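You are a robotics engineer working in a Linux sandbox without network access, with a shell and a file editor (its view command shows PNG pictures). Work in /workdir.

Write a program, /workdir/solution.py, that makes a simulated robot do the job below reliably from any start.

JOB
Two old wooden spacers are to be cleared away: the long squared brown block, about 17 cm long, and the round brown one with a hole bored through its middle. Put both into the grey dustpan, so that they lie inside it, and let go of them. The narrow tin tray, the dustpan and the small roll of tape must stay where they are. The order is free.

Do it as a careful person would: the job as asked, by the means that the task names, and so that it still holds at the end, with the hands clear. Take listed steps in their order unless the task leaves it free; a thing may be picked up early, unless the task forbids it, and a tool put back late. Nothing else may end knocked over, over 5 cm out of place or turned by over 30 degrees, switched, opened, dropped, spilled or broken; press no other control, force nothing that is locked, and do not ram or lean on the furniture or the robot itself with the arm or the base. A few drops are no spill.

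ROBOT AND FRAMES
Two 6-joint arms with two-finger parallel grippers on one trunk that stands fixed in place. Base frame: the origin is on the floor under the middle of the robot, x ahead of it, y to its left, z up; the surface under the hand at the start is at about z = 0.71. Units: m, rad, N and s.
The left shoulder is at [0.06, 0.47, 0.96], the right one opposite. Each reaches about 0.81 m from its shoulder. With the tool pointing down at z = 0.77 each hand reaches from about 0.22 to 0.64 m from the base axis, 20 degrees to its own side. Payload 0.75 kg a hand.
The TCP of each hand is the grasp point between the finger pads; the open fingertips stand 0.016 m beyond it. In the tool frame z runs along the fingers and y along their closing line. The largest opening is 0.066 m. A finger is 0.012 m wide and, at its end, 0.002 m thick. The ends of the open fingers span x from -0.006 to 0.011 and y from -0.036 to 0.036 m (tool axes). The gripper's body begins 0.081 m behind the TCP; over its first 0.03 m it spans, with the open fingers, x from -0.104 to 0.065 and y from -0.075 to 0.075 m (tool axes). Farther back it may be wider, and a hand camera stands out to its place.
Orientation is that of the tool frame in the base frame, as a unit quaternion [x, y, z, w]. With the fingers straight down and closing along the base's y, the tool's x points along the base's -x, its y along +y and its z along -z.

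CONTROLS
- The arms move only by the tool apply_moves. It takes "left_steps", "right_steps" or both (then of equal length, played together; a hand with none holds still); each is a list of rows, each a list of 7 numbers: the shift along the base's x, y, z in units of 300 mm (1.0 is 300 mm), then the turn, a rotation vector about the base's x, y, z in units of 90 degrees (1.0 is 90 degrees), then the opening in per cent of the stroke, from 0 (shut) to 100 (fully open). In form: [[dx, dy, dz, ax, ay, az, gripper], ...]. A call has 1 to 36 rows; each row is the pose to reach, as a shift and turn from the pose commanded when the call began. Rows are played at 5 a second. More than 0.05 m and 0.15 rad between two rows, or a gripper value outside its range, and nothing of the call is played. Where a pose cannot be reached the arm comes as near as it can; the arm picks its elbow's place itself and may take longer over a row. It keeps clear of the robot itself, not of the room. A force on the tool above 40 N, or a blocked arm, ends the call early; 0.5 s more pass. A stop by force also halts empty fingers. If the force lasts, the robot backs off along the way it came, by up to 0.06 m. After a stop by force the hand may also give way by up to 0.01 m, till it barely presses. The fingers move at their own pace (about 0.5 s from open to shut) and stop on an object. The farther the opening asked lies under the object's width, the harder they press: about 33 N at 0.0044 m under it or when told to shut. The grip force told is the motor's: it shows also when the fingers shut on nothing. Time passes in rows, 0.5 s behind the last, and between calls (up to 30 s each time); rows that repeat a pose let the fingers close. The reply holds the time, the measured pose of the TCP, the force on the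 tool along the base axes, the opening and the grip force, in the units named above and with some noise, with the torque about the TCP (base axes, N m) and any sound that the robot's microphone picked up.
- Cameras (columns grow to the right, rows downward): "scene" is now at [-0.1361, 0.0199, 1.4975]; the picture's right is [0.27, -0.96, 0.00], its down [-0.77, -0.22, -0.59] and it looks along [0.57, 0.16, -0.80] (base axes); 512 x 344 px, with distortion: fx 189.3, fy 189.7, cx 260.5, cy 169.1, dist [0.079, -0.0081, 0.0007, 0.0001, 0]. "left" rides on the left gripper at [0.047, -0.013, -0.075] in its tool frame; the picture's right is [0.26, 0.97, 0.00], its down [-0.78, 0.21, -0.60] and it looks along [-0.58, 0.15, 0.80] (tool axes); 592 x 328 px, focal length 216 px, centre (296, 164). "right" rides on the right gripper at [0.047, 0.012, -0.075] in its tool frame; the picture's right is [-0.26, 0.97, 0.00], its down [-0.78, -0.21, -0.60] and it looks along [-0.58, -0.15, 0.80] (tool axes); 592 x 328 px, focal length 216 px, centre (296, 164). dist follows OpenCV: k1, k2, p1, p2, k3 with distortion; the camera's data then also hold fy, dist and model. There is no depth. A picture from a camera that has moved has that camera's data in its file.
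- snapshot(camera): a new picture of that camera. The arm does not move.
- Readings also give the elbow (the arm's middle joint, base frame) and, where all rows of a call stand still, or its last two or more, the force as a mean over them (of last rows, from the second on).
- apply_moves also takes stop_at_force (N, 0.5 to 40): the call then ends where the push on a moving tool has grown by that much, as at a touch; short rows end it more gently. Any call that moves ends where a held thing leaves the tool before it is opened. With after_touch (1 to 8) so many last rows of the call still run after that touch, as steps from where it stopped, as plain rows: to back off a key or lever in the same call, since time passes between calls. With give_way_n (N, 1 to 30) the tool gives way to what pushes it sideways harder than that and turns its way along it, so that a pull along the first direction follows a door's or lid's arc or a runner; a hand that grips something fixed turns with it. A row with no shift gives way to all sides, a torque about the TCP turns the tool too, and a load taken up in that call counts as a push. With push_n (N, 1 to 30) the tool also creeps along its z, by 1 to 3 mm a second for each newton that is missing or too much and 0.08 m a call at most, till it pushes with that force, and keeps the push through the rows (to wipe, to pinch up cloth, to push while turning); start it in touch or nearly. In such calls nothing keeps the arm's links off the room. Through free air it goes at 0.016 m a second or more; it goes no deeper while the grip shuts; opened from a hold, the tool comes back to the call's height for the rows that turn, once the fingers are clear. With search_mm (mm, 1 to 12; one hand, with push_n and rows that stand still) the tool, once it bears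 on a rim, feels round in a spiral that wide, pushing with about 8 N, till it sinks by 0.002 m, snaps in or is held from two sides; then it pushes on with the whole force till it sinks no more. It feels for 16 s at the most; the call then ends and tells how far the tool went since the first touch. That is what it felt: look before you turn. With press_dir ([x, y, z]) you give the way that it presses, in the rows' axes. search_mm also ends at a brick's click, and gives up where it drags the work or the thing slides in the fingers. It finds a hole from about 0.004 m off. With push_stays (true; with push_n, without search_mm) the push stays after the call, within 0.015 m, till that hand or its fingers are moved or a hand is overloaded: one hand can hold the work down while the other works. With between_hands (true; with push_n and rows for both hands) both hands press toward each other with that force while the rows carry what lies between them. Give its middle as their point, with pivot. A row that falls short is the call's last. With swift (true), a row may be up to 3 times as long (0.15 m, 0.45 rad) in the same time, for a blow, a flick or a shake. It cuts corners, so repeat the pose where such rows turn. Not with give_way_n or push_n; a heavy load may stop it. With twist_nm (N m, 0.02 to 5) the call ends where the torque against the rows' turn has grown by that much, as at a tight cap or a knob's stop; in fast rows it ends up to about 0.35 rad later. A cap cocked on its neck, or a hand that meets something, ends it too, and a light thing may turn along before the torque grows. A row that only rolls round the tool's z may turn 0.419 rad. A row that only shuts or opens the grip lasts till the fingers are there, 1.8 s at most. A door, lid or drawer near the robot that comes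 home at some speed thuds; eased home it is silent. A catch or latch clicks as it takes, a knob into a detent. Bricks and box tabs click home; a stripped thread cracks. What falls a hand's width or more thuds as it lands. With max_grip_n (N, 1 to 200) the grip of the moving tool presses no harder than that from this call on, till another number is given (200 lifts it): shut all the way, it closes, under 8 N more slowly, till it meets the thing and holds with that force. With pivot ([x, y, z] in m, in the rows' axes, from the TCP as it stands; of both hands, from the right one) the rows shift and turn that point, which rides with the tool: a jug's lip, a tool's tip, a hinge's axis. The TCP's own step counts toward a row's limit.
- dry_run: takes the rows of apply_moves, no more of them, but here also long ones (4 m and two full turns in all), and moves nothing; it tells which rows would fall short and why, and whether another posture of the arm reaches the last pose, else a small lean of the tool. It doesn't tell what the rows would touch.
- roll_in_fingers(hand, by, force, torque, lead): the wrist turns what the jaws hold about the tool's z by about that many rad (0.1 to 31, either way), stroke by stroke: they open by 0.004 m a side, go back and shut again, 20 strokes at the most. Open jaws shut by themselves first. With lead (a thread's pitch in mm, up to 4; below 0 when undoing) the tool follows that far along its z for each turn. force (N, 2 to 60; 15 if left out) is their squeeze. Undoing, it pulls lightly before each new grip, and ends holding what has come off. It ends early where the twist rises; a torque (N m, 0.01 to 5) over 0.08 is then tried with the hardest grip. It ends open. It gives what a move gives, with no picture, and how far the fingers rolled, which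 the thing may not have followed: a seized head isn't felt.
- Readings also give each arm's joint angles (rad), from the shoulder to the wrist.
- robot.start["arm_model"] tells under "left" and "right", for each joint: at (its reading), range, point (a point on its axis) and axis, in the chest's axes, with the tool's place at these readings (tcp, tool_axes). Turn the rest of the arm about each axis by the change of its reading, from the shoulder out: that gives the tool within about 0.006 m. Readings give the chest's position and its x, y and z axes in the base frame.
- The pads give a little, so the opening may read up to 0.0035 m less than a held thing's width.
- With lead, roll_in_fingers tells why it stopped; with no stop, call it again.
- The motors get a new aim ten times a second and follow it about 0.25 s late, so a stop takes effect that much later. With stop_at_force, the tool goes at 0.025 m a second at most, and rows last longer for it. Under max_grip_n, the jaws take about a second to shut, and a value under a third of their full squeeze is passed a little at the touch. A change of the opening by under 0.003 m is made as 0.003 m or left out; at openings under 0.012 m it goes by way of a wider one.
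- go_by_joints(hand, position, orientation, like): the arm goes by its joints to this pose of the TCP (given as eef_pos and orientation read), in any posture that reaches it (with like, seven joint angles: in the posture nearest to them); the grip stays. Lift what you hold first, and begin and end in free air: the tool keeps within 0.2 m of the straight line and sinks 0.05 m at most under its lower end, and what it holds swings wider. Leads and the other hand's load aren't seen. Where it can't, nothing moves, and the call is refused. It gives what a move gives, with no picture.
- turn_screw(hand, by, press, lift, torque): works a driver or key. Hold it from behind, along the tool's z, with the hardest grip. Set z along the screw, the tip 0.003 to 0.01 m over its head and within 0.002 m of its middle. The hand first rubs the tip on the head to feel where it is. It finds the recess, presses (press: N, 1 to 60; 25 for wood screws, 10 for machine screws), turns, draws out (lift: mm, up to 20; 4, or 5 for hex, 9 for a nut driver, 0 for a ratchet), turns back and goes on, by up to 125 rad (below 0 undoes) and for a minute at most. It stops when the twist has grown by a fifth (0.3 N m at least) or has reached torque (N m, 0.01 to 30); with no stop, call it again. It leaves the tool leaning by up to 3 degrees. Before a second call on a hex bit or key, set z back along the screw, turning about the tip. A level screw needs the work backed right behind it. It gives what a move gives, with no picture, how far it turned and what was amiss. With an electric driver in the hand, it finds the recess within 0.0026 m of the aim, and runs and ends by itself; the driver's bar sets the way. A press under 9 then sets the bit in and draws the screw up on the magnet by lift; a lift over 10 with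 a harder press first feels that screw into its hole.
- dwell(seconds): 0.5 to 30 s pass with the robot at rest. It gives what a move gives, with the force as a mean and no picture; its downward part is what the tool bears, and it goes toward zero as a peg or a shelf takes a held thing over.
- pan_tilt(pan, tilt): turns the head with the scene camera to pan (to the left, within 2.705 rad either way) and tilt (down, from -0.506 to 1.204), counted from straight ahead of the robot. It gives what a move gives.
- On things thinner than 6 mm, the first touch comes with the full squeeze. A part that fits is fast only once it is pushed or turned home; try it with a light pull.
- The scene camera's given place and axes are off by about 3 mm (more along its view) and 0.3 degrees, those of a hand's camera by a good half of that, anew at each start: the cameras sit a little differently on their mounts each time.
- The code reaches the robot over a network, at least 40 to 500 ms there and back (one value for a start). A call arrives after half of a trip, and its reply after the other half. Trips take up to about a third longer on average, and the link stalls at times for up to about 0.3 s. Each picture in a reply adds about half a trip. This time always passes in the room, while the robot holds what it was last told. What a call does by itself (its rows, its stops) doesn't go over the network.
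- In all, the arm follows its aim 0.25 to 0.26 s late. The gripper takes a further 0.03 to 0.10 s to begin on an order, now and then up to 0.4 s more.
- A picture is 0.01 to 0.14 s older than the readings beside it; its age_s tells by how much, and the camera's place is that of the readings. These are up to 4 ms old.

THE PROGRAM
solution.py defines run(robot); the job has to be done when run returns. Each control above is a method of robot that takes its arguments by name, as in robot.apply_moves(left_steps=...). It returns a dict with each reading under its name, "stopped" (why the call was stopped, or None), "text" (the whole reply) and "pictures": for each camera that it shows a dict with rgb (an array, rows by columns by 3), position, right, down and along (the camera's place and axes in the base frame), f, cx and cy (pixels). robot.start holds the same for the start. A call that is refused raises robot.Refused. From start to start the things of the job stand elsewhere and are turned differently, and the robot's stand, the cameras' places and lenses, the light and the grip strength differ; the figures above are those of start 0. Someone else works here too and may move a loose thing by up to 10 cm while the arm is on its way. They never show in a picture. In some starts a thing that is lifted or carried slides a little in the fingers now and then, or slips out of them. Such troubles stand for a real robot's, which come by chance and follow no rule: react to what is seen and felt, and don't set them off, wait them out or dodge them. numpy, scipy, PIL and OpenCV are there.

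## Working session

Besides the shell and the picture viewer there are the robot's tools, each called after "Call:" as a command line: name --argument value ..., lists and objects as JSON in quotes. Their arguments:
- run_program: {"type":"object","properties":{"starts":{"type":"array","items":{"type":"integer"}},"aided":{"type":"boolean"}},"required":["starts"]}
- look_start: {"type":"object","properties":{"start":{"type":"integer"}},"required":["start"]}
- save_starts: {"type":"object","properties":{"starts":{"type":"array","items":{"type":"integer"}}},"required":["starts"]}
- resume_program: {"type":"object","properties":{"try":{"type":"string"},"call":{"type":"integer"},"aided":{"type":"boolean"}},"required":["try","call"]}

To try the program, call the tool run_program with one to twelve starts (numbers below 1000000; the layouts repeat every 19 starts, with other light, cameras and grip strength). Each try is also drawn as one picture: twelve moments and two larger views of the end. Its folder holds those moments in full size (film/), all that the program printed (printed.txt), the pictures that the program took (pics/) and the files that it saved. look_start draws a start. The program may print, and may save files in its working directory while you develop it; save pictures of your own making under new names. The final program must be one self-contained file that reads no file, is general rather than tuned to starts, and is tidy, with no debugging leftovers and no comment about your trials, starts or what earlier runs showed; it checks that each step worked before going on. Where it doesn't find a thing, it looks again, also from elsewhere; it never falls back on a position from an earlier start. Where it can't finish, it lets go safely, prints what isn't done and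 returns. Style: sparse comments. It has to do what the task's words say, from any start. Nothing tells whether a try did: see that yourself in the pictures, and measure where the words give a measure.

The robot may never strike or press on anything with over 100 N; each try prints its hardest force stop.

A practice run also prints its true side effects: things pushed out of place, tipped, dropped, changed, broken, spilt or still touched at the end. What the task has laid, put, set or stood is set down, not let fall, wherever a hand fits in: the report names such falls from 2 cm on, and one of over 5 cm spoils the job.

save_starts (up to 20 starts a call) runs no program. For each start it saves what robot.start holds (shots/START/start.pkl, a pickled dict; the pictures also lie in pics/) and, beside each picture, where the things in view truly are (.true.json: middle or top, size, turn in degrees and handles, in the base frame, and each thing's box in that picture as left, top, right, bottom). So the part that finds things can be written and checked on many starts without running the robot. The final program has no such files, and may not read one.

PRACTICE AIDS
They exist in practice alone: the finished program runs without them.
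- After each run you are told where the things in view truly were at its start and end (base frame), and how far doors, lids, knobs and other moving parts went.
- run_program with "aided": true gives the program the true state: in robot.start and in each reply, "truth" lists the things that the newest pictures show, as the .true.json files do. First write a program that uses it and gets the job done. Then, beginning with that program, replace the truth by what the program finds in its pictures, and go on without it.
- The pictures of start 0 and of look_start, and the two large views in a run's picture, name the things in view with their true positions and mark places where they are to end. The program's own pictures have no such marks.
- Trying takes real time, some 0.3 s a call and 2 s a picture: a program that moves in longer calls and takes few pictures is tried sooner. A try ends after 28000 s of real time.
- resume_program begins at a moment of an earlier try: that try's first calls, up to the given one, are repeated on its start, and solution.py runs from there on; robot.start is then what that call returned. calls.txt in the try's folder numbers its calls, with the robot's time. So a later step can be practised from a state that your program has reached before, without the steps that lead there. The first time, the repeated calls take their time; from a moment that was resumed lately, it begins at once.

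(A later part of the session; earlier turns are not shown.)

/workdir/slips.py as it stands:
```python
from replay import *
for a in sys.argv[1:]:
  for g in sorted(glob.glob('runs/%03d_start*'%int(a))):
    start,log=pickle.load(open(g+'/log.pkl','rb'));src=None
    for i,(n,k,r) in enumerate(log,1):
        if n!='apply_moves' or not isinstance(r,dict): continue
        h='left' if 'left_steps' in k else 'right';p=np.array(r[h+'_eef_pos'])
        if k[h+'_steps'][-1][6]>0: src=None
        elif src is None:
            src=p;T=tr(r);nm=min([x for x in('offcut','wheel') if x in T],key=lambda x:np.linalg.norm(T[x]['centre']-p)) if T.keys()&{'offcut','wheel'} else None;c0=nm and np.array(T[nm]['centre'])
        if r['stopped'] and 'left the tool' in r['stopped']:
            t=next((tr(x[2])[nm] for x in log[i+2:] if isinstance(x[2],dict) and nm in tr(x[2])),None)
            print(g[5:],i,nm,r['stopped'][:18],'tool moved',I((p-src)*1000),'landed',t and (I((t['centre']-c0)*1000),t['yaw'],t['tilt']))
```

```bash
cd /workdir && python3 slips.py 15; python3 replay.py 15.101 -v 2>&1 | cut -c1-220 | sed -n 45,230p
```

```text
015_start100 15 offcut stopped in row 11  tool moved -3,1,88 landed ('-1,4,0', -90.0, 0)
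015_start100 33 offcut stopped in row 11  tool moved -4,2,86 landed ('0,5,0', -91.0, 0)
015_start100 84 wheel stopped in row 7 ( tool moved 0,1,48 landed ('0,-1,-1', -128.0, 0)
015_start101 62 wheel stopped in row 12  tool moved 0,-1,90 landed ('-32,-19,0', -129.0, 0)
015_start101 79 wheel stopped in row 12  tool moved -3,1,85 landed ('-30,16,0', -168.0, 0)
015_start101 96 wheel stopped in row 8 ( tool moved -3,3,57 landed ('-5,2,-1', -165.0, 0)
015_start101 114 wheel stopped in row 12  tool moved 0,1,88 landed ('-2,-8,-1', -165.0, 0)
015_start101 133 wheel stopped in row 10  tool moved -4,2,71 landed ('-7,2,0', -163.0, 0)
015_start101 150 wheel stopped in row 12  tool moved 0,1,85 landed ('-6,-10,0', 175.0, 0)
015_start107 16 offcut stopped in row 11  tool moved 0,1,87 landed ('-4,4,0', -87.0, 0)
015_start107 66 wheel stopped in row 11  tool moved 0,0,83 landed ('1,6,-1', -119.0, 0)
015_start107 83 wheel stopped in row 7 ( tool moved -1,2,49 landed ('0,-3,-1', -122.0, 0)
015_start107 101 wheel stopped in row 11  tool moved 0,0,88 landed ('-2,-4,-1', -119.0, 0)
015_start107 117 wheel stopped in row 9 ( tool moved 2,2,64 landed ('-2,3,-1', -121.0, 0)
015_start108 15 offcut stopped in row 11  tool moved -2,1,88 landed ('-6,1,0', -93.0, 0)
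015_start108 31 offcut stopped in row 9 ( tool moved 1,0,74 landed ('2,-1,0', -92.0, 0)
015_start108 50 offcut stopped in row 8 ( tool moved -4,2,57 landed ('-5,0,0', -93.0, 0)
015_start108 98 wheel stopped in row 9 ( tool moved -3,2,64 landed ('-12,7,0', 17.0, 0)
015_start108 116 wheel stopped in row 7 ( tool moved -3,1,51 landed ('-4,7,0', 17.0, 0)
015_start109 50 wheel stopped in row 8 ( tool moved 0,-1,60 landed ('5,-8,0', -155.0, 0)
015_start110 78 wheel stopped in row 8 ( tool moved 1,0,55 landed ('-1,2,0', -1.0, 0)
#39 l grasp/nudge at 531,338,854 cmd 2,-7,-37 got 3,-9,-33 F 2,0,6 M 2.7 op 66.1 r 0.484 | 50,11,-115 y-137 t0 
   #40 sight wheel q 0.92 seen 0.76 9,11,-5 rot 3,1,0 rel 49,19,-118
#41 l grasp/nudge at 539,341,812 cmd 11,4,-39 got 8,3,-43 F -17,5,2 M 2.1 op 66.1 r 0.494 | -42,-37,-72 y-134 t0 
#42 l grasp/nudge at 543,340,793 cmd 4,-1,-18 got 3,-1,-18 F -13,4,6 M 3.2 op 66.1 r 0.496 | -46,-36,-53 y-134 t0 
   #43 sight wheel q 0.02 seen 0.76 0,-5,-1 rot 0,0,0 rel 39,6,-58
#44 l let_go/set_jaws at 543,340,793 cmd 0,0,0 got 0,0,0 F -10,2,4 M 2.2 op 66.1 r 0.497 | -46,-36,-53 y-134 t0 
#45 l rise/nudge at 541,341,824 cmd 3,3,53 got -2,1,31 F 2,-1,-9 M -4.5 op 66.1 r 0.499 | -44,-37,-84 y-134 t0 
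#46 l rise/nudge at 543,342,861 cmd 0,0,36 got 2,0,37 F 1,-1,-9 M -4.6 op 66.1 r 0.507 | -46,-38,-121 y-134 t0 
the wheel is not where it was seen
#47 l park/travel at 259,519,1020 cmd -293,178,139 got -284,177,159 F 12,1,2 M -2.7 op 66.1 r 0.328 | 238,-215,-280 y-134 t0 
   #49 scene block 499,5,737 172 q0.91 w0.035
   #49 scene wheel 487,301,742 -1 q0.99 w0.043
   #49 scene pan 553,80 173 q0.95 s0.68
   PLAN wheel l c=0.3 tilt 6 off [ 0.001 -0.04 ] lean 0 reach 0.415>0.525 bend 0.7>1.0 roll 1.1>1.3 at [ 0.051 -0.03 ]
#50 l grasp/travel at 442,310,892 cmd 186,-212,-130 got 183,-209,-128 F -14,6,-1 M 1.5 op 66.1 r 0.425 | 55,-6,-152 y-134 t0 
#51 l grasp/nudge at 448,301,854 cmd 4,-7,-42 got 6,-10,-38 F 2,0,6 M 2.3 op 66.1 r 0.420 | 49,3,-114 y-134 t0 
   #52 sight wheel q 0.94 seen 0.74 10,11,-6 rot 3,1,0 rel 49,12,-117
#53 l grasp/nudge at 452,306,813 cmd 10,4,-39 got 5,5,-40 F -12,5,4 M 2.5 op 66.1 r 0.427 | 45,-2,-73 y-134 t0 
#54 l grasp/nudge at 458,304,792 cmd 6,-4,-20 got 6,-2,-21 F -10,7,4 M 2.2 op 66.1 r 0.429 | 39,0,-52 y-134 t0 
   #55 sight wheel q 0.97 seen 0.72 0,-2,2 rot 1,0,0 rel 39,1,-54
#56 l settle/nudge at 460,300,792 cmd 0,-4,3 got 1,-4,0 F 0,1,1 M 0.4 op 66.1 r 0.429 | 37,4,-52 y-134 t0 
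#57 l advance/nudge at 460,298,785 cmd -2,-1,-12 got 0,-1,-7 F -7,4,4 M 1.9 op 66.1 r 0.428 | 37,6,-45 y-134 t0 
#58 l advance/nudge at 456,299,775 cmd -2,0,-9 got -4,1,-10 F -6,2,5 M 2.2 op 66.1 r 0.427 | 41,5,-35 y-134 t0 
#59 l advance/nudge at 458,296,765 cmd 2,-2,-9 got 2,-3,-9 F -4,1,5 M 2.3 op 66.1 r 0.429 | 39,8,-25 y-134 t0 
#60 l advance/nudge at 458,297,757 cmd 0,0,-9 got 0,0,-9 F -12,6,6 M 2.4 op 66.1 r 0.431 | 39,7,-17 y-134 t0 
#61 l grasp/set_jaws at 458,296,757 cmd 0,0,0 got 0,-1,0 F -1,0,7 M 3.1 op 43.7 r 0.431 | 40,11,-17 y-131 t0 
#62 l rise/nudge at 459,295,847 cmd 4,-2,109 got 0,-1,90 F -4,2,1 M 0.7 op 0.0 r 0.439 | 7,-7,-107 y-129 t0 stopped in row 12 (left hand): the held thing left the tool; the comma
the wheel has slipped out
#63 l let_go/set_jaws at 459,295,847 cmd 0,0,0 got 0,0,0 F -6,2,-1 M 0.3 op 66.1 r 0.440 | 7,-7,-107 y-129 t0 
#64 l rise/nudge at 458,295,856 cmd 2,-1,22 got -2,1,9 F 2,0,-10 M -4.3 op 66.1 r 0.440 | 8,-7,-116 y-129 t0 
#65 l park/travel at 258,516,1016 cmd -208,225,144 got -199,221,160 F 10,1,0 M -2.6 op 66.1 r 0.325 | 208,-228,-276 y-129 t0 
   #67 scene block 499,5,737 172 q0.92 w0.035
   #67 scene wheel 456,285,742 0 q0.99 w0.043
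   #67 scene pan 553,79 173 q0.99 s0.61
   PLAN wheel l c=0.3 tilt 6 off [ 0.001 -0.04 ] lean 0 reach 0.393>0.526 bend 0.7>1.0 roll 1.4>1.3 at [ 0.051 -0.03 ]
#68 l grasp/travel at 413,308,892 cmd 160,-212,-125 got 155,-208,-123 F -12,5,-1 M 1.2 op 66.1 r 0.406 | 53,-21,-152 y-129 t0 
#69 l grasp/nudge at 421,299,855 cmd 4,-9,-42 got 8,-10,-37 F 2,0,6 M 2.1 op 66.1 r 0.404 | 45,-11,-115 y-129 t0 
   #70 sight wheel q 0.94 seen 0.75 10,12,-6 rot 4,0,0 rel 45,-2,-119
#71 l grasp/nudge at 423,303,812 cmd 7,2,-40 got 3,4,-43 F -11,5,4 M 2.2 op 66.1 r 0.407 | 43,-15,-72 y-129 t0 
#72 l grasp/nudge at 427,298,794 cmd 4,-3,-19 got 4,-5,-18 F -11,6,5 M 2.4 op 66.1 r 0.408 | 39,-10,-54 y-129 t0 
   #73 sight wheel q 0.96 seen 0.69 0,-1,2 rot 0,0,0 rel 39,-10,-56
#74 l advance/nudge at 430,294,784 cmd -1,-2,-12 got 3,-4,-9 F 2,-1,6 M 2.6 op 66.1 r 0.408 | 36,-6,-44 y-129 t0 
#75 l advance/nudge at 427,296,774 cmd -4,1,-9 got -4,3,-10 F 0,0,6 M 2.3 op 66.1 r 0.407 | 39,-9,-34 y-129 t0 
#76 l advance/nudge at 426,294,766 cmd 0,-2,-9 got 0,-2,-8 F 3,0,7 M 2.7 op 66.1 r 0.406 | 40,-6,-26 y-129 t0 
#77 l advance/nudge at 422,294,754 cmd 0,-1,-10 got -4,0,-12 F -11,5,6 M 2.3 op 66.1 r 0.406 | 44,-6,-14 y-129 t0 
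#78 l grasp/set_jaws at 424,293,754 cmd 0,0,0 got 2,-1,0 F -8,3,4 M 1.5 op 41.8 r 0.406 | 39,-3,-14 y-128 t0 
#79 l rise/nudge at 421,294,839 cmd 3,-1,104 got -3,1,85 F 1,0,0 M 0.1 op 0.0 r 0.414 | 12,12,-99 y-168 t0 stopped in row 12 (left hand): the held thing left the tool; the comma
the wheel has slipped out
#80 l let_go/set_jaws at 421,294,839 cmd 0,0,0 got 0,0,0 F 0,0,-1 M -0.3 op 66.1 r 0.414 | 12,12,-99 y-168 t0 
#81 l rise/nudge at 419,295,855 cmd 2,-1,28 got -2,1,16 F 0,-1,-10 M -4.1 op 66.1 r 0.416 | 14,11,-115 y-168 t0 
#82 l park/travel at 257,517,1011 cmd -169,225,145 got -162,222,156 F 4,0,-7 M -2.5 op 66.1 r 0.323 | 176,-211,-271 y-168 t0 
   #84 scene block 499,5,737 172 q0.91 w0.035
   #84 scene wheel 424,303,742 0 q1.00 w0.043
   #84 scene pan 553,80 173 q0.99 s0.67
   PLAN wheel l c=0.3 tilt 0 off [ 0.   -0.04] lean 0 reach 0.385>0.530 bend 0.7>1.1 roll 0.3>1.5 at [ 0.051 -0.03 ]
#85 l grasp/travel at 389,282,893 cmd 137,-239,-121 got 132,-235,-118 F -11,7,3 M 2.9 op 66.1 r 0.401 | 44,24,-153 y-168 t0 
#86 l grasp/nudge at 398,274,854 cmd 4,-5,-43 got 9,-8,-39 F 0,0,5 M 2.1 op 66.1 r 0.399 | 35,32,-114 y-168 t0 
   #87 sight wheel q 0.87 seen 0.75 13,13,-1 rot 2,0,0 rel 39,42,-114
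#88 l grasp/nudge at 402,285,816 cmd 8,12,-37 got 5,10,-38 F -6,2,6 M 2.6 op 66.1 r 0.397 | 30,21,-76 y-168 t0 
#89 l grasp/nudge at 407,285,796 cmd 4,1,-21 got 5,1,-19 F -4,2,6 M 2.4 op 66.1 r 0.397 | 26,21,-56 y-168 t0 
   #90 sight wheel q 0.87 seen 0.71 -1,-3,0 rot 1,0,0 rel 29,23,-57
#91 l settle/nudge at 406,285,795 cmd -2,-3,0 got -1,-1,-1 F -8,5,5 M 2.1 op 66.1 r 0.397 | 27,21,-55 y-168 t0 
#92 l advance/nudge at 404,284,781 cmd -1,-2,-13 got -3,-1,-14 F -9,6,6 M 2.7 op 66.1 r 0.398 | 29,23,-41 y-168 t0 
#93 l advance/nudge at 407,281,770 cmd 2,-1,-12 got 3,-2,-11 F -4,4,6 M 2.6 op 66.1 r 0.397 | 26,25,-30 y-168 t0 
#94 l advance/nudge at 408,281,757 cmd -1,1,-14 got 1,-1,-13 F 2,-2,7 M 2.7 op 66.1 r 0.397 | 26,25,-17 y-168 t0 
#95 l grasp/set_jaws at 407,281,757 cmd 0,0,0 got -1,0,-1 F -4,2,6 M 2.2 op 42.6 r 0.397 | 27,27,-16 y-166 t1 
#96 l rise/nudge at 404,283,814 cmd 3,-2,104 got -3,3,57 F -2,1,0 M 0.1 op 0.0 r 0.399 | 25,27,-74 y-165 t0 stopped in row 8 (left hand): the held thing left the tool; the comman
the wheel has slipped out
#97 l let_go/set_jaws at 404,283,814 cmd 0,0,0 got 0,0,0 F 3,-2,0 M -0.3 op 65.7 r 0.398 | 25,27,-74 y-165 t0 
#98 l rise/nudge at 401,284,826 cmd 2,-1,23 got -3,1,12 F 1,0,-9 M -3.7 op 65.7 r 0.399 | 28,26,-86 y-165 t0 
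#99 l rise/nudge at 402,284,860 cmd 0,0,34 got 1,0,35 F 0,0,-10 M -3.9 op 65.7 r 0.408 | 27,26,-120 y-165 t0 
#100 l park/travel at 255,514,1010 cmd -152,236,140 got -147,231,150 F 5,0,-8 M -2.7 op 65.7 r 0.317 | 174,-204,-270 y-165 t0 
   #102 scene block 500,4,737 172 q0.93 w0.035
   #102 scene wheel 420,307,742 0 q1.00 w0.043
   #102 scene pan 553,79 173 q0.99 s0.69
   PLAN wheel l c=0.3 tilt 6 off [ 0.001 -0.04 ] lean 0 reach 0.424>0.525 bend 0.7>1.0 roll -1.3>1.3 at [ 0.051 -0.03 ]
#103 l grasp/travel at 434,273,893 cmd 181,-246,-120 got 179,-241,-117 F -11,9,-1 M 1.4 op 65.7 r 0.437 | -5,37,-153 y-165 t0 
#104 l grasp/nudge at 441,267,853 cmd 5,-2,-43 got 7,-6,-40 F 1,-1,5 M 2.1 op 65.7 r 0.433 | -12,43,-113 y-165 t0 
   #105 sight wheel q 1.00 seen 0.89 14,12,0 rot 2,-1,0 rel -7,52,-112
#106 l grasp/nudge at 453,282,818 cmd 13,14,-35 got 12,14,-35 F 0,-2,6 M 2.6 op 65.7 r 0.432 | -24,28,-78 y-165 t0 
#107 l grasp/nudge at 458,284,798 cmd 2,1,-22 got 5,3,-21 F 1,0,5 M 1.9 op 65.7 r 0.432 | -29,26,-58 y-165 t0 
   #108 sight wheel q 0.99 seen 0.65 -1,-2,0 rot 1,0,0 rel -27,28,-57
#109 l settle/nudge at 456,280,797 cmd -3,-4,-1 got -2,-4,0 F -1,1,5 M 2.1 op 65.7 r 0.432 | -27,30,-57 y-165 t0 
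#110 l advance/nudge at 453,281,783 cmd 0,1,-13 got -3,1,-14 F -5,2,5 M 2.4 op 65.7 r 0.432 | -24,29,-43 y-165 t0 
#111 l advance/nudge at 458,281,772 cmd 4,1,-12 got 5,0,-12 F 1,-1,6 M 2.4 op 65.7 r 0.432 | -29,29,-31 y-165 t0 
#112 l advance/nudge at 456,282,759 cmd 0,2,-13 got -2,1,-13 F -3,2,6 M 2.5 op 65.7 r 0.432 | -27,28,-19 y-165 t0 
#113 l grasp/set_jaws at 457,282,759 cmd 0,0,0 got 1,0,0 F -2,1,8 M 3.4 op 42.6 r 0.433 | -31,29,-18 y-163 t1 
#114 l rise/nudge at 457,283,847 cmd 4,-2,107 got 0,1,88 F 0,1,0 M 0.2 op 0.0 r 0.441 | -33,20,-107 y-165 t0 stopped in row 12 (left hand): the held thing left the tool; the comma
the wheel has slipped out
#115 l let_go/set_jaws at 457,283,847 cmd 0,0,0 got 0,0,0 F -1,1,-1 M -0.2 op 65.7 r 0.441 | -33,20,-107 y-165 t0 
#116 l rise/nudge at 455,284,853 cmd 2,-1,21 got -2,1,7 F 0,-1,-9 M -4.0 op 65.7 r 0.442 | -31,19,-113 y-165 t0 
#117 l rise/nudge at 457,283,860 cmd 2,-1,7 got 2,-2,7 F 0,-1,-9 M -4.1 op 65.7 r 0.444 | -33,20,-120 y-165 t0 
#118 l park/travel at 256,516,1016 cmd -207,237,140 got -201,233,156 F 6,1,-6 M -2.9 op 65.7 r 0.329 | 168,-213,-276 y-165 t0 
   #120 scene block 500,5,737 172 q0.96 w0.035
   #120 scene wheel 415,301,742 0 q1.00 w0.043
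   #120 scene pan 553,79 173 q0.99 s0.66
   PLAN wheel l c=0.3 tilt 0 off [ 0.   -0.04] lean 0 reach 0.385>0.530 bend 0.7>1.1 roll 0.2>1.5 at [ 0.051 -0.03 ]
#121 l grasp/travel at 387,274,891 cmd 133,-245,-126 got 131,-241,-125 F -10,7,1 M 2.0 op 65.7 r 0.401 | 37,28,-151 y-165 t0 
#122 l grasp/nudge at 392,268,855 cmd 2,-4,-41 got 5,-7,-36 F 2,-2,6 M 1.9 op 65.7 r 0.397 | 32,35,-115 y-165 t0 
   #123 sight wheel q 0.93 seen 0.79 14,13,-1 rot 2,0,0 rel 36,46,-114
#124 l grasp/nudge at 397,278,814 cmd 10,11,-38 got 4,11,-41 F -10,5,5 M 2.7 op 65.7 r 0.397 | 27,24,-74 y-165 t0 
#125 l grasp/nudge at 405,279,797 cmd 5,0,-19 got 9,1,-18 F -3,0,5 M 2.1 op 65.7 r 0.398 | 19,24,-57 y-165 t0 
   #126 sight wheel q 0.86 seen 0.71 -1,-3,0 rot 0,0,0 rel 21,27,-58
#127 l settle/nudge at 402,276,795 cmd -5,-4,0 got -3,-4,-1 F -4,4,3 M 1.3 op 65.7 r 0.397 | 22,27,-55 y-165 t0 
#128 l advance/nudge at 399,276,787 cmd -1,0,-10 got -3,1,-9 F -5,5,6 M 2.4 op 65.7 r 0.397 | 25,27,-47 y-165 t0 
#129 l advance/nudge at 399,276,775 cmd 1,-1,-10 got 0,0,-12 F -9,6,6 M 2.5 op 65.7 r 0.397 | 25,27,-35 y-165 t0 
#130 l advance/nudge at 402,273,766 cmd 2,-1,-9 got 3,-3,-9 F -2,2,6 M 2.3 op 65.7 r 0.397 | 21,30,-26 y-165 t0 
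#131 l advance/nudge at 402,274,758 cmd -2,2,-10 got -1,1,-9 F -1,0,7 M 2.8 op 65.7 r 0.397 | 22,29,-18 y-165 t0 
#132 l grasp/set_jaws at 402,273,758 cmd 0,0,0 got 0,0,0 F -5,2,6 M 2.4 op 44.1 r 0.397 | 23,32,-18 y-165 t0 
#133 l rise/nudge at 398,276,829 cmd 3,-2,105 got -4,2,71 F 1,0,0 M 0.1 op 0.0 r 0.400 | 20,31,-89 y-163 t0 stopped in row 10 (left hand): the held thing left the tool; the comma
the wheel has slipped out
#134 l let_go/set_jaws at 398,276,829 cmd 0,0,0 got 0,0,0 F 1,0,0 M 0.1 op 65.7 r 0.400 | 20,31,-89 y-163 t0 
#135 l rise/nudge at 396,277,856 cmd 2,-1,39 got -2,2,27 F 1,0,-8 M -3.5 op 65.7 r 0.404 | 22,30,-116 y-163 t0 
#136 l park/travel at 255,515,1011 cmd -146,243,144 got -141,238,155 F 4,0,-8 M -2.7 op 65.7 r 0.319 | 163,-208,-271 y-163 t0 
   #138 scene block 499,5,737 172 q0.94 w0.035
   #138 scene wheel 409,304,742 -1 q1.00 w0.043
   #138 scene pan 553,79 173 q0.99 s0.68
   PLAN wheel l c=0.3 tilt 6 off [ 0.001 -0.04 ] lean 0 reach 0.415>0.525 bend 0.7>1.0 roll -1.3>1.3 at [ 0.051 -0.03 ]
#139 l grasp/travel at 422,269,894 cmd 169,-250,-121 got 167,-246,-117 F -11,8,0 M 1.8 op 65.7 r 0.427 | -4,38,-154 y-163 t0 
#140 l grasp/nudge at 431,263,855 cmd 6,-2,-44 got 10,-6,-39 F 0,-1,6 M 2.2 op 65.7 r 0.427 | -13,44,-115 y-163 t0 
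   #141 sight wheel q 1.00 seen 0.89 14,13,0 rot 2,-1,0 rel -8,53,-113
#142 l grasp/nudge at 441,280,818 cmd 11,14,-36 got 10,16,-37 F 1,-1,6 M 2.4 op 65.7 r 0.422 | -23,27,-78 y-163 t0 
#143 l grasp/nudge at 444,280,794 cmd 3,-1,-21 got 3,0,-24 F -5,3,6 M 2.6 op 65.7 r 0.422 | -26,27,-54 y-163 t0 
   #144 sight wheel q 0.99 seen 0.65 0,-3,0 rot 1,0,0 rel -23,29,-54
#145 l settle/nudge at 442,277,793 cmd 0,-4,0 got -1,-3,-1 F -10,8,3 M 1.6 op 65.7 r 0.423 | -24,30,-53 y-163 t0 
#146 l advance/nudge at 443,278,781 cmd 2,0,-11 got 1,1,-12 F -9,8,5 M 2.3 op 65.7 r 0.423 | -25,29,-41 y-163 t0 
#147 l advance/nudge at 445,276,771 cmd 3,0,-11 got 2,-2,-11 F -9,6,6 M 2.7 op 65.7 r 0.425 | -27,30,-31 y-163 t0 
#148 l advance/nudge at 448,277,760 cmd 1,2,-12 got 3,0,-10 F -6,3,5 M 2.3 op 65.7 r 0.425 | -30,30,-20 y-163 t0 
#149 l grasp/set_jaws at 448,277,760 cmd 0,0,0 got 0,0,0 F -11,6,5 M 2.2 op 43.3 r 0.425 | -29,30,-20 y-164 t0 
#150 l rise/nudge at 449,278,845 cmd 3,-2,104 got 0,1,85 F 0,1,0 M 0.0 op 0.0 r 0.434 | -36,19,-105 y175 t0 stopped in row 12 (left hand): the held thing left the tool; the comma
the wheel has slipped out
#151 l let_go/set_jaws at 449,278,845 cmd 0,0,0 got 0,0,0 F 0,2,-1 M -0.3 op 66.1 r 0.434 | -36,19,-105 y175 t0 
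#152 l rise/nudge at 447,279,854 cmd 1,-1,23 got -2,1,9 F 0,0,-8 M -3.6 op 66.1 r 0.436 | -34,18,-114 y175 t0 
#153 l park/travel at 255,516,1013 cmd -197,241,146 got -192,237,158 F 4,0,-8 M -2.8 op 66.1 r 0.326 | 158,-219,-273 y175 t0 
   #155 scene block 500,5,737 172 q0.92 w0.035
   #155 scene wheel 404,294,742 -2 q1.00 w0.043
   #155 scene pan 553,80 173 q0.99 s0.65
   PLAN wheel l c=0.3 tilt 0 off [ 0.   -0.04] lean 0 reach 0.385>0.530 bend 0.7>1.1 roll -0.0>1.5 at [ 0.051 -0.03 ]
#156 l grasp/travel at 380,264,895 cmd 127,-255,-123 got 124,-252,-118 F -10,7,2 M 2.3 op 66.1 r 0.401 | 33,33,-155 y175 t0 
#157 l grasp/nudge at 387,258,854 cmd 3,-3,-45 got 7,-6,-41 F 1,-2,7 M 2.4 op 66.1 r 0.398 | 26,39,-114 y175 t0 
   #158 sight wheel q 0.93 seen 0.83 14,13,-1 rot 2,-1,0 rel 31,50,-113
#159 l grasp/nudge at 394,269,817 cmd 9,11,-37 got 8,11,-37 F 2,-1,6 M 2.4 op 66.1 r 0.397 | 19,28,-77 y175 t0 
#160 l grasp/nudge at 396,270,795 cmd 1,0,-22 got 2,0,-22 F 1,-1,6 M 2.3 op 66.1 r 0.397 | 16,27,-55 y175 t0 
   #161 sight wheel q 0.94 seen 0.72 -1,-3,0 rot 0,0,0 rel 19,31,-56
#162 l settle/nudge at 393,266,794 cmd -2,-4,1 got -4,-4,-2 F 3,-2,5 M 1.9 op 66.1 r 0.395 | 20,31,-54 y175 t0 
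#163 l advance/nudge at 394,266,783 cmd 1,0,-12 got 1,0,-11 F 2,-2,6 M 2.3 op 66.1 r 0.394 | 19,31,-43 y175 t0 
#164 l advance/nudge at 392,267,767 cmd 0,0,-13 got -1,1,-16 F -4,3,6 M 2.5 op 66.1 r 0.395 | 21,30,-27 y175 t0 
#165 l advance/nudge at 394,266,758 cmd 2,-1,-11 got 1,0,-9 F -7,5,7 M 2.6 op 66.1 r 0.395 | 19,31,-18 y175 t0 
#166 l grasp/set_jaws at 394,266,758 cmd 0,0,0 got 0,0,0 F -7,6,7 M 2.8 op 41.8 r 0.395 | 17,34,-18 y179 t0 
#167 l rise/nudge at 394,268,842 cmd 3,-2,105 got 0,2,84 F 1,-1,-14 M -5.9 op 41.4 r 0.404 | 16,32,-17 y178 t1 
#168 l rise/nudge at 395,267,848 cmd 0,-2,7 got 2,-1,6 F 4,-2,-14 M -6.0 op 41.4 r 0.407 | 17,32,-17 y178 t0 
   #169 sight wheel q 0.83 seen 0.43 3,1,-1 rot -1,0,0 rel 3,41,18
#170 l hover/travel at 470,131,865 cmd 72,-135,5 got 75,-136,17 F -18,14,-5 M -0.1 op 41.4 r 0.536 | 34,-19,-13 y94 t9 
   #171 sight wheel q 1.00 seen 0.43 0,-1,0 rot 0,0,0 rel 3,40,18
#172 l place/nudge at 470,131,831 cmd -2,0,-36 got 0,0,-34 F 1,1,1 M 0.7 op 41.4 r 0.528 | 35,-19,-13 y93 t7 
   #173 scene pan 554,81 173 q1.00 s0.46
   #173 aim -7,-3,0
#174 l settle/nudge at 471,134,829 cmd 5,3,0 got 1,2,-2 F -18,13,-2 M 0.6 op 41.4 r 0.529 | 35,-18,-14 y93 t6 
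#175 l settle/nudge at 476,135,828 cmd 5,1,0 got 5,1,-1 F -16,13,-1 M 0.9 op 41.4 r 0.531 | 35,-18,-14 y93 t6 
#176 l advance/nudge at 480,132,822 cmd 0,-1,-10 got 3,-3,-6 F 2,-2,2 M 0.8 op 41.4 r 0.532 | 35,-17,-13 y93 t7 
#177 l advance/nudge at 476,134,811 cmd -4,2,-11 got -4,2,-12 F 2,-2,2 M 1.1 op 41.4 r 0.527 | 35,-17,-13 y94 t7 
#178 l advance/nudge at 474,136,799 cmd 0,0,-11 got -1,1,-11 F -3,2,2 M 1.3 op 41.4 r 0.527 | 36,-18,-13 y94 t6 
#179 l advance/nudge at 476,134,784 cmd 1,-1,-16 got 1,-1,-15 F 3,-2,2 M 1.2 op 41.4 r 0.527 | 35,-17,-13 y94 t6 
#180 l place/lower at 476,132,763 cmd 0,0,0 got 1,-2,-21 F 0,0,8 M 4.2 op 41.4 r 0.526 | 37,-16,-12 y95 t6 
#181 l place/lower at 476,132,763 cmd 0,0,0 got 0,0,0 F -1,0,8 M 3.9 op 41.4 r 0.526 | 37,-16,-12 y95 t6 
#182 l let_go/set_jaws at 476,133,761 cmd 0,0,0 got 0,1,-2 F -11,9,4 M 2.0 op 66.1 r 0.525 | 38,-17,-17 y96 t0 
#183 l rise/nudge at 473,135,801 cmd 1,-1,67 got -4,2,40 F 4,-3,-8 M -4.4 op 66.1 r 0.526 | 41,-19,-57 y96 t0 
#184 l rise/nudge at 474,134,812 cmd 2,0,10 got 1,-1,11 F 0,-1,-8 M -4.5 op 66.1 r 0.527 | 41,-18,-68 y96 t0 
#185 l rise/nudge at 475,133,861 cmd 0,0,48 got 2,-1,49 F 1,-1,-9 M -5.0 op 66.1 r 0.536 | 39,-17,-117 y96 t0 
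#186 l park/travel at 258,517,1026 cmd -225,387,139 got -218,384,165 F 12,-1,2 M -2.5 op 66.1 r 0.333 | 256,-401,-282 y96 t0 
   #188 scene block 499,5,737 172 q0.92 w0.035
   #188 scene wheel 506,115,742 1 q0.98 w0.043
   #188 scene pan 553,80 173 q1.00 s0.51
Both lie in the dustpan.
```

```bash
cd /workdir && python3 replay.py 15.109 -v 2>&1 | cut -c1-220 | sed -n 55,150p
```

```text
#49 l grasp/set_jaws at 555,293,764 cmd 0,0,0 got 0,-1,0 F -10,4,7 M 2.9 op 46.2 r 0.466 | -39,-11,-24 y-170 t0 
#50 l rise/nudge at 555,292,824 cmd 4,-1,106 got 0,-1,60 F 2,0,0 M -0.2 op 0.0 r 0.468 | -34,-18,-84 y-155 t0 stopped in row 8 (left hand): the held thing left the tool; the comman
the wheel has slipped out
#51 l let_go/set_jaws at 555,292,823 cmd 0,0,0 got 0,0,0 F 8,-2,1 M -0.1 op 66.0 r 0.467 | -34,-18,-83 y-155 t0 
#52 l rise/nudge at 552,295,824 cmd 1,2,16 got -3,2,1 F -1,-1,-8 M -3.9 op 66.0 r 0.467 | -31,-21,-84 y-155 t0 
#53 l rise/nudge at 554,295,862 cmd 0,0,36 got 2,0,38 F 1,-1,-9 M -4.3 op 66.0 r 0.474 | -33,-21,-122 y-155 t0 
#54 l park/travel at 259,518,1023 cmd -304,225,138 got -294,223,161 F 10,1,2 M -2.2 op 66.0 r 0.330 | 262,-244,-283 y-155 t0 
   #56 scene block 452,-36,737 84 q0.86 w0.035
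   #56 scene wheel 518,272,742 0 q0.98 w0.043
   #56 scene pan 531,1 -94 q0.97 s0.67
   PLAN wheel l c=11.5 tilt 24 off [0.005 0.04 ] lean 16 reach 0.483>0.568 bend 0.7>0.5 roll 1.4>-0.3 at [0.044 0.012]
#57 l grasp/travel at 535,334,879 cmd 280,-187,-141 got 275,-184,-143 F -15,2,0 M 1.7 op 66.0 r 0.462 | -14,-60,-139 y-155 t0 
#58 l grasp/nudge at 542,315,844 cmd 10,-18,-35 got 7,-18,-35 F -14,4,3 M 2.2 op 66.0 r 0.468 | -21,-41,-104 y-155 t0 
   #59 sight wheel q 0.96 seen 0.67 11,0,0 rot 0,-3,0 rel -13,-43,-102
#60 l grasp/nudge at 556,305,819 cmd 13,-11,-26 got 13,-10,-26 F -14,3,5 M 2.7 op 66.0 r 0.468 | -35,-31,-79 y-155 t0 
#61 l grasp/nudge at 557,297,797 cmd 3,-9,-21 got 2,-8,-22 F -13,3,4 M 2.3 op 66.0 r 0.471 | -36,-23,-57 y-155 t0 
   #62 sight wheel q 0.98 seen 0.49 0,2,0 rot 0,0,0 rel -34,-23,-54
#63 l advance/nudge at 560,292,786 cmd 2,-4,-11 got 2,-5,-11 F -12,3,5 M 2.4 op 66.0 r 0.472 | -39,-18,-46 y-155 t0 
#64 l advance/nudge at 560,288,774 cmd 1,-4,-12 got 1,-4,-13 F -14,4,6 M 2.7 op 66.0 r 0.474 | -39,-14,-34 y-155 t0 
#65 l advance/nudge at 563,283,763 cmd 2,-5,-10 got 2,-5,-11 F -14,4,6 M 2.7 op 66.0 r 0.478 | -42,-9,-23 y-155 t0 
#66 l grasp/set_jaws at 563,282,763 cmd 0,0,0 got 1,-1,0 F -8,1,5 M 2.4 op 45.6 r 0.478 | -37,-10,-23 y-154 t0 
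#67 l rise/nudge at 561,283,838 cmd 3,-1,105 got -2,1,75 F 1,0,-14 M -7.0 op 42.4 r 0.482 | -37,-13,-26 y-150 t8 
#68 l rise/nudge at 564,282,850 cmd 2,-1,12 got 3,-1,12 F 1,0,-14 M -6.5 op 42.4 r 0.484 | -37,-13,-26 y-150 t9 
   #69 sight wheel q 0.91 seen 0.19 -5,0,1 rot 0,-8,0 rel 9,-40,17
#70 l hover/travel at 554,10,881 cmd -17,-273,12 got -10,-272,31 F -23,23,-5 M 0.2 op 42.0 r 0.581 | -8,-30,-27 y-103 t16 
   #71 sight wheel q 0.88 seen 0.20 -2,0,1 rot 0,-3,0 rel 8,-40,18
no place for the wheel is within reach
   #72 sight wheel q 0.91 seen 0.19 -6,-1,1 rot 0,-9,0 rel 8,-41,17
#73 l hover/travel at 549,30,840 cmd 4,273,-32 got -5,21,-41 F -20,19,-3 M 0.0 op 42.0 r 0.570 | -13,-28,-27 y-107 t11 stopped in row 4 (left hand): the force on the tool passed its limit a
#74 l rise/nudge at 547,29,830 cmd 1,-1,21 got -1,-2,-9 F 24,-21,-8 M -5.6 op 42.0 r 0.559 | -12,-29,-27 y-107 t14 
#75 l rise/nudge at 546,30,830 cmd 1,2,18 got -1,1,-1 F -9,9,0 M 0.3 op 42.0 r 0.559 | -12,-27,-27 y-107 t14 stopped in row 4 (left hand): the force on the tool passed its limit a
#76 l rise/nudge at 544,31,832 cmd 4,-1,33 got -1,1,3 F 21,-22,-10 M -6.9 op 42.0 r 0.547 | -11,-30,-26 y-107 t17 
#77 l hover/travel at 559,278,862 cmd 14,251,16 got 15,248,30 F -1,-1,-12 M -6.3 op 42.0 r 0.519 | -39,-10,-19 y-148 t7 
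   #78 sight wheel q 1.00 seen 0.20 0,1,1 rot 1,0,0 rel 8,-39,18
#79 l place/nudge at 556,285,829 cmd -6,4,-47 got -4,6,-33 F 9,-2,-4 M -2.4 op 42.0 r 0.501 | -38,-7,-23 y-149 t3 
#80 l settle/nudge at 555,282,829 cmd 0,-3,-2 got -1,-3,0 F -12,4,-6 M -2.2 op 42.0 r 0.502 | -38,-7,-23 y-149 t3 
#81 l advance/nudge at 556,282,818 cmd -1,0,-20 got 1,0,-10 F -11,4,1 M 1.0 op 42.0 r 0.502 | -39,-7,-22 y-149 t3 
#82 l advance/nudge at 558,280,809 cmd 1,0,-11 got 3,-2,-9 F 2,0,2 M 0.6 op 42.0 r 0.500 | -38,-8,-22 y-148 t2 
#83 l advance/nudge at 556,281,795 cmd -2,1,-14 got -3,1,-14 F 3,0,2 M 1.0 op 42.0 r 0.498 | -39,-8,-22 y-149 t3 
#84 l advance/nudge at 555,282,781 cmd 1,1,-15 got 0,0,-15 F 1,-1,3 M 1.5 op 42.0 r 0.497 | -38,-7,-23 y-149 t3 
#85 l place/lower at 557,281,764 cmd 0,0,0 got 2,0,-17 F 1,0,10 M 4.8 op 41.8 r 0.497 | -39,-9,-22 y-148 t2 
#86 l place/lower at 557,281,764 cmd 0,0,0 got 0,0,0 F 1,0,7 M 3.3 op 41.8 r 0.497 | -39,-9,-22 y-148 t2 
#87 l let_go/set_jaws at 557,280,764 cmd 0,0,0 got 0,-1,0 F 2,0,4 M 2.1 op 66.0 r 0.497 | -37,-7,-23 y-148 t0 
#88 l rise/nudge at 553,292,808 cmd -1,11,67 got -4,12,45 F 16,-6,-7 M -4.3 op 66.0 r 0.492 | -33,-19,-68 y-148 t0 
#89 l rise/nudge at 552,294,857 cmd 0,0,52 got -1,1,49 F 1,-1,-10 M -4.8 op 66.0 r 0.501 | -32,-20,-117 y-148 t0 
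#90 l park/travel at 259,518,1025 cmd -302,227,143 got -293,225,168 F 11,1,1 M -2.6 op 66.0 r 0.331 | 261,-245,-285 y-148 t0 
   #92 scene block 451,-36,737 84 q0.83 w0.035
   #92 scene wheel 517,271,742 0 q0.99 w0.043
   #92 scene pan 531,1 -94 q0.96 s0.67
   PLAN wheel l c=11.5 tilt 24 off [0.005 0.04 ] lean 16 reach 0.482>0.568 bend 0.7>0.5 roll 1.4>-0.3 at [0.044 0.012]
#93 l grasp/travel at 533,331,880 cmd 279,-189,-143 got 274,-187,-145 F -14,3,1 M 1.8 op 66.0 r 0.461 | -13,-58,-139 y-148 t0 
#94 l grasp/nudge at 542,315,844 cmd 11,-17,-35 got 10,-16,-35 F -14,3,3 M 2.4 op 66.0 r 0.467 | -22,-42,-104 y-148 t0 
   #95 sight wheel q 0.96 seen 0.67 11,1,0 rot 0,-3,0 rel -14,-44,-102
#96 l grasp/nudge at 555,303,821 cmd 12,-11,-26 got 13,-12,-23 F -4,2,5 M 2.5 op 66.0 r 0.468 | -35,-30,-81 y-148 t0 
#97 l grasp/nudge at 554,296,795 cmd 2,-7,-23 got -1,-7,-26 F -14,4,5 M 2.5 op 66.0 r 0.469 | -34,-23,-55 y-148 t0 
   #98 sight wheel q 0.98 seen 0.51 0,1,0 rot 0,0,0 rel -32,-22,-52
#99 l advance/nudge at 558,292,786 cmd 4,-4,-10 got 4,-4,-10 F -14,4,6 M 3.0 op 66.0 r 0.471 | -38,-19,-46 y-148 t0 
#100 l advance/nudge at 560,287,774 cmd 2,-5,-11 got 2,-5,-11 F -12,3,6 M 2.8 op 66.0 r 0.473 | -40,-14,-34 y-148 t0 
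#101 l advance/nudge at 561,282,764 cmd 1,-5,-11 got 1,-5,-11 F -13,5,6 M 2.7 op 66.0 r 0.476 | -41,-9,-24 y-148 t0 
#102 l grasp/set_jaws at 563,281,764 cmd 0,0,0 got 1,-1,0 F 5,0,7 M 3.6 op 44.2 r 0.476 | -38,-10,-24 y-146 t0 
#103 l rise/nudge at 561,282,841 cmd 4,-1,109 got -2,1,77 F 2,-1,-15 M -7.2 op 42.8 r 0.481 | -37,-11,-26 y-144 t5 
#104 l rise/nudge at 563,282,851 cmd 2,-1,10 got 3,0,10 F 2,0,-14 M -7.0 op 42.8 r 0.482 | -36,-12,-27 y-143 t6 
   #105 sight wheel q 1.00 seen 0.18 -3,0,-3 rot 1,-3,0 rel 11,-41,13
#106 l hover/travel at 566,5,881 cmd -4,-278,12 got 3,-277,30 F -21,23,-4 M 0.2 op 42.8 r 0.575 | -12,-26,-30 y-106 t17 
   #107 sight wheel q 0.95 seen 0.16 0,-1,1 rot 0,-1,0 rel 11,-41,14
#108 l place/nudge at 558,3,845 cmd -7,1,-41 got -8,-2,-36 F 1,-3,2 M 1.1 op 42.8 r 0.569 | -14,-27,-28 y-107 t15 
   #109 scene pan 531,1 -94 q0.94 s0.35
   #109 aim 0,7,0
#110 l settle/nudge at 559,-1,840 cmd 2,-5,0 got 1,-4,-5 F 4,-5,0 M -0.4 op 42.8 r 0.572 | -15,-27,-28 y-107 t15 
#111 l advance/nudge at 561,-1,832 cmd 0,0,-14 got 2,1,-8 F 3,-2,3 M 1.4 op 42.8 r 0.570 | -14,-27,-27 y-107 t16 
#112 l advance/nudge at 558,0,816 cmd -2,-2,-11 got -3,1,-16 F -16,17,0 M 0.3 op 42.8 r 0.571 | -15,-27,-28 y-107 t15 
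#113 l advance/nudge at 559,-1,808 cmd 1,-2,-7 got 1,-2,-8 F -13,13,2 M 1.1 op 42.8 r 0.572 | -15,-27,-28 y-107 t14 
#114 l advance/nudge at 560,-4,799 cmd 1,-1,-14 got 1,-3,-9 F 4,-3,2 M 0.9 op 42.8 r 0.571 | -14,-26,-28 y-107 t16 
#115 l advance/nudge at 558,-2,791 cmd -1,2,-5 got -2,2,-8 F -16,15,1 M 0.4 op 42.8 r 0.571 | -14,-27,-27 y-107 t15 
#116 l place/lower at 560,-3,786 cmd 0,0,0 got 1,-1,-6 F -10,10,7 M 3.8 op 42.6 r 0.572 | -15,-27,-28 y-107 t15 
#117 l place/lower at 560,-3,786 cmd 0,0,0 got 0,0,0 F -9,9,7 M 3.9 op 42.6 r 0.572 | -15,-27,-28 y-107 t15 
#118 l let_go/set_jaws at 560,-4,785 cmd 0,0,0 got 0,0,0 F -14,16,6 M 2.9 op 65.6 r 0.572 | -15,-28,-41 y-108 t0 
#119 l rise/nudge at 536,17,828 cmd -23,17,69 got -24,20,43 F 19,-18,-6 M -3.8 op 65.6 r 0.541 | 9,-49,-84 y-108 t0 
#120 l rise/nudge at 536,17,856 cmd 0,0,32 got 0,0,28 F 1,-1,-9 M -4.9 op 65.6 r 0.544 | 9,-49,-112 y-108 t0 
#121 l park/travel at 254,512,1034 cmd -286,503,144 got -281,495,177 F 2,-2,-8 M -2.1 op 65.6 r 0.335 | 194,-548,-294 y-6 t2 
   #123 scene block 452,-36,737 84 q0.85 w0.035
   #123 scene wheel 547,-34,742 3 q0.83 w0.043
   #123 scene pan 532,1 -94 q1.00 s0.45
Both lie in the dustpan.
```

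```bash
cd /workdir && for r in 15.104 15.102 14.22 14.26; do echo == $r; python3 replay.py $r -v 2>&1 | cut -c1-200 | grep -E -B4 -A2 "stopped|PLAN" | grep -E -B4 -A2 "stopped" ;  python3 replay.py $r | grep PLAN; done
```

```text
== 15.104
#48 r rise/nudge at 316,-53,837 cmd 3,2,7 got 2,3,7 F -1,-1,-10 M -5.6 op 34.5 r 0.541 | -8,-6,-9 y-74 t0 
   #49 sight block q 1.00 seen 0.32 0,0,-1 rot 0,0,0 rel -16,0,18
#50 r hover/travel at 588,-12,870 cmd 270,34,19 got 272,41,33 F -28,-23,-3 M 1.1 op 34.5 r 0.599 | 7,11,-7 y144 t13 
   #51 sight block q 0.97 seen 0.35 -2,0,1 rot 0,0,0 rel -18,0,18
#52 r place/nudge at 588,-16,850 cmd 0,-7,-19 got 0,-4,-20 F -28,-25,-2 M 1.1 op 34.5 r 0.594 | 7,11,-8 y143 t13 stopped in row 4 (right hand): the force on the tool passed its limit 
   #53 scene pan 497,-10 51 q0.89 s0.84
   #53 aim 1,-11,0
#54 r settle/nudge at 584,-17,826 cmd -3,8,18 got -4,-1,-24 F -19,-15,-2 M -0.3 op 34.5 r 0.588 | 7,11,-8 y143 t13 stopped in row 4 (right hand): the force on the tool passed its limit 
#55 r settle/nudge at 585,-17,817 cmd 1,9,12 got 0,1,-8 F -24,-22,0 M 1.0 op 34.5 r 0.581 | 6,13,-7 y143 t15 stopped in row 4 (right hand): the force on the tool passed its limit 
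#56 r settle/nudge at 583,-11,803 cmd 1,9,18 got -2,5,-15 F 24,17,-12 M -6.0 op 34.5 r 0.547 | 4,16,-6 y142 t27 
#57 r advance/nudge at 566,-27,799 cmd -16,-19,-8 got -17,-16,-4 F 20,18,-12 M -6.4 op 34.5 r 0.543 | 5,14,-7 y142 t20 
   PLAN block r c=9.3 tilt 0 off [0. 0.] lean 0 reach 0.424>0.480 bend 0.7>0.9 roll 0.4>0.8 at RELAY [ 0.31 -0.06]
   PLAN block r c=16.4 tilt 20 off [-0.021  0.   ] lean 16 reach 0.551>0.552 bend 1.4>0.5 roll -2.6>-0.4 at [ 0.045 -0.074]
   PLAN wheel l c=1.6 tilt 12 off [0.003 0.04 ] lean 4 reach 0.374>0.536 bend 0.7>0.9 roll 1.7>-0.9 at [0.051 0.036]
== 15.102
   #54 sight wheel q 1.00 seen 0.27 -7,0,7 rot -2,-15,0 rel 6,-40,23
#55 l rise/nudge at 369,286,866 cmd 0,0,22 got 2,-1,21 F -1,1,-14 M -5.1 op 44.2 r 0.370 | -38,17,-26 y43 t15 
#56 l hover/travel at 552,68,864 cmd 179,-220,-4 got 183,-218,-2 F -25,23,-5 M 0.2 op 44.2 r 0.582 | -13,-37,-26 y139 t11 
   #57 sight wheel q 0.97 seen 0.27 -1,1,0 rot 0,0,0 rel 5,-40,23
#58 l place/nudge at 542,70,817 cmd -3,-4,-11 got -11,2,-47 F -18,16,-4 M -1.2 op 44.2 r 0.567 | -14,-38,-25 y140 t9 stopped in row 5 (left hand): the force on the tool passed its limit a
   #59 scene pan 501,-9 3 q0.87 s0.48
   #59 aim -12,1,0
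   PLAN block r c=7.4 tilt -30 off [-0.008  0.   ] lean 8 reach 0.494>0.528 bend 1.4>0.5 roll 0.2>-2.0 at [ 0.045 -0.074]
   PLAN wheel l c=4.6 tilt 24 off [0.005 0.04 ] lean 4 reach 0.351>0.550 bend 0.7>0.6 roll 2.2>-0.4 at [0.037 0.036]
== 14.22
   #49 sight wheel q 0.71 seen 0.25 -7,0,4 rot -1,-13,0 rel 6,-40,20
#50 l rise/nudge at 398,279,862 cmd 0,0,13 got 1,-1,13 F -1,1,-15 M -5.3 op 44.1 r 0.385 | -36,10,-17 y21 t14 
#51 l hover/travel at 505,6,861 cmd 103,-274,-4 got 107,-273,-1 F -22,28,-5 M 0.3 op 43.7 r 0.580 | 1,-35,-15 y127 t14 
   #52 sight wheel q 0.84 seen 0.23 -2,-1,0 rot 1,-3,0 rel 4,-41,20
#53 l place/nudge at 490,12,817 cmd -11,4,-13 got -15,6,-45 F -3,4,-2 M -1.0 op 43.7 r 0.567 | 7,-36,-13 y138 t13 stopped in row 7 (left hand): the force on the tool passed its limit a
   #54 scene pan 477,-103 90 q0.94 s0.49
   #54 aim -2,9,-1
   PLAN block r c=3.3 tilt 0 off [0. 0.] lean 4 reach 0.399>0.521 bend 0.7>1.0 roll 0.2>-0.7 at [0.045 0.074]
   PLAN wheel l c=6.7 tilt 24 off [0.005 0.04 ] lean 8 reach 0.379>0.560 bend 0.7>0.7 roll 2.1>-0.7 at [ 0.065 -0.024]
== 14.26
   #56 sight wheel q 0.93 seen 0.23 0,1,0 rot 1,0,0 rel 7,-41,22
#57 l place/nudge at 554,58,828 cmd -2,-3,-7 got -7,-3,-36 F 27,-23,-10 M -7.7 op 44.4 r 0.566 | -14,-39,-24 y139 t14 
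   #58 scene pan 509,-16 3 q0.96 s0.47
   #58 aim -3,-6,0
#59 l settle/nudge at 557,67,819 cmd 5,7,0 got 3,9,-9 F -11,11,-2 M -0.6 op 44.4 r 0.560 | -14,-40,-24 y139 t15 stopped in row 3 (left hand): the force on the tool passed its limit a
#60 l settle/nudge at 555,67,796 cmd 4,-3,10 got -1,0,-22 F 27,-22,-13 M -7.9 op 44.4 r 0.549 | -13,-41,-22 y139 t17 
#61 l settle/nudge at 559,65,799 cmd 4,-1,-1 got 3,-2,3 F 23,-18,-13 M -7.4 op 44.4 r 0.547 | -14,-42,-23 y138 t19 
   PLAN block r c=7.4 tilt -30 off [-0.008  0.   ] lean 8 reach 0.498>0.528 bend 1.4>0.5 roll 0.2>-2.0 at [ 0.045 -0.074]
   PLAN wheel l c=5.1 tilt 24 off [0.005 0.04 ] lean 8 reach 0.362>0.548 bend 0.7>0.5 roll 2.2>-0.4 at [0.037 0.036]
```

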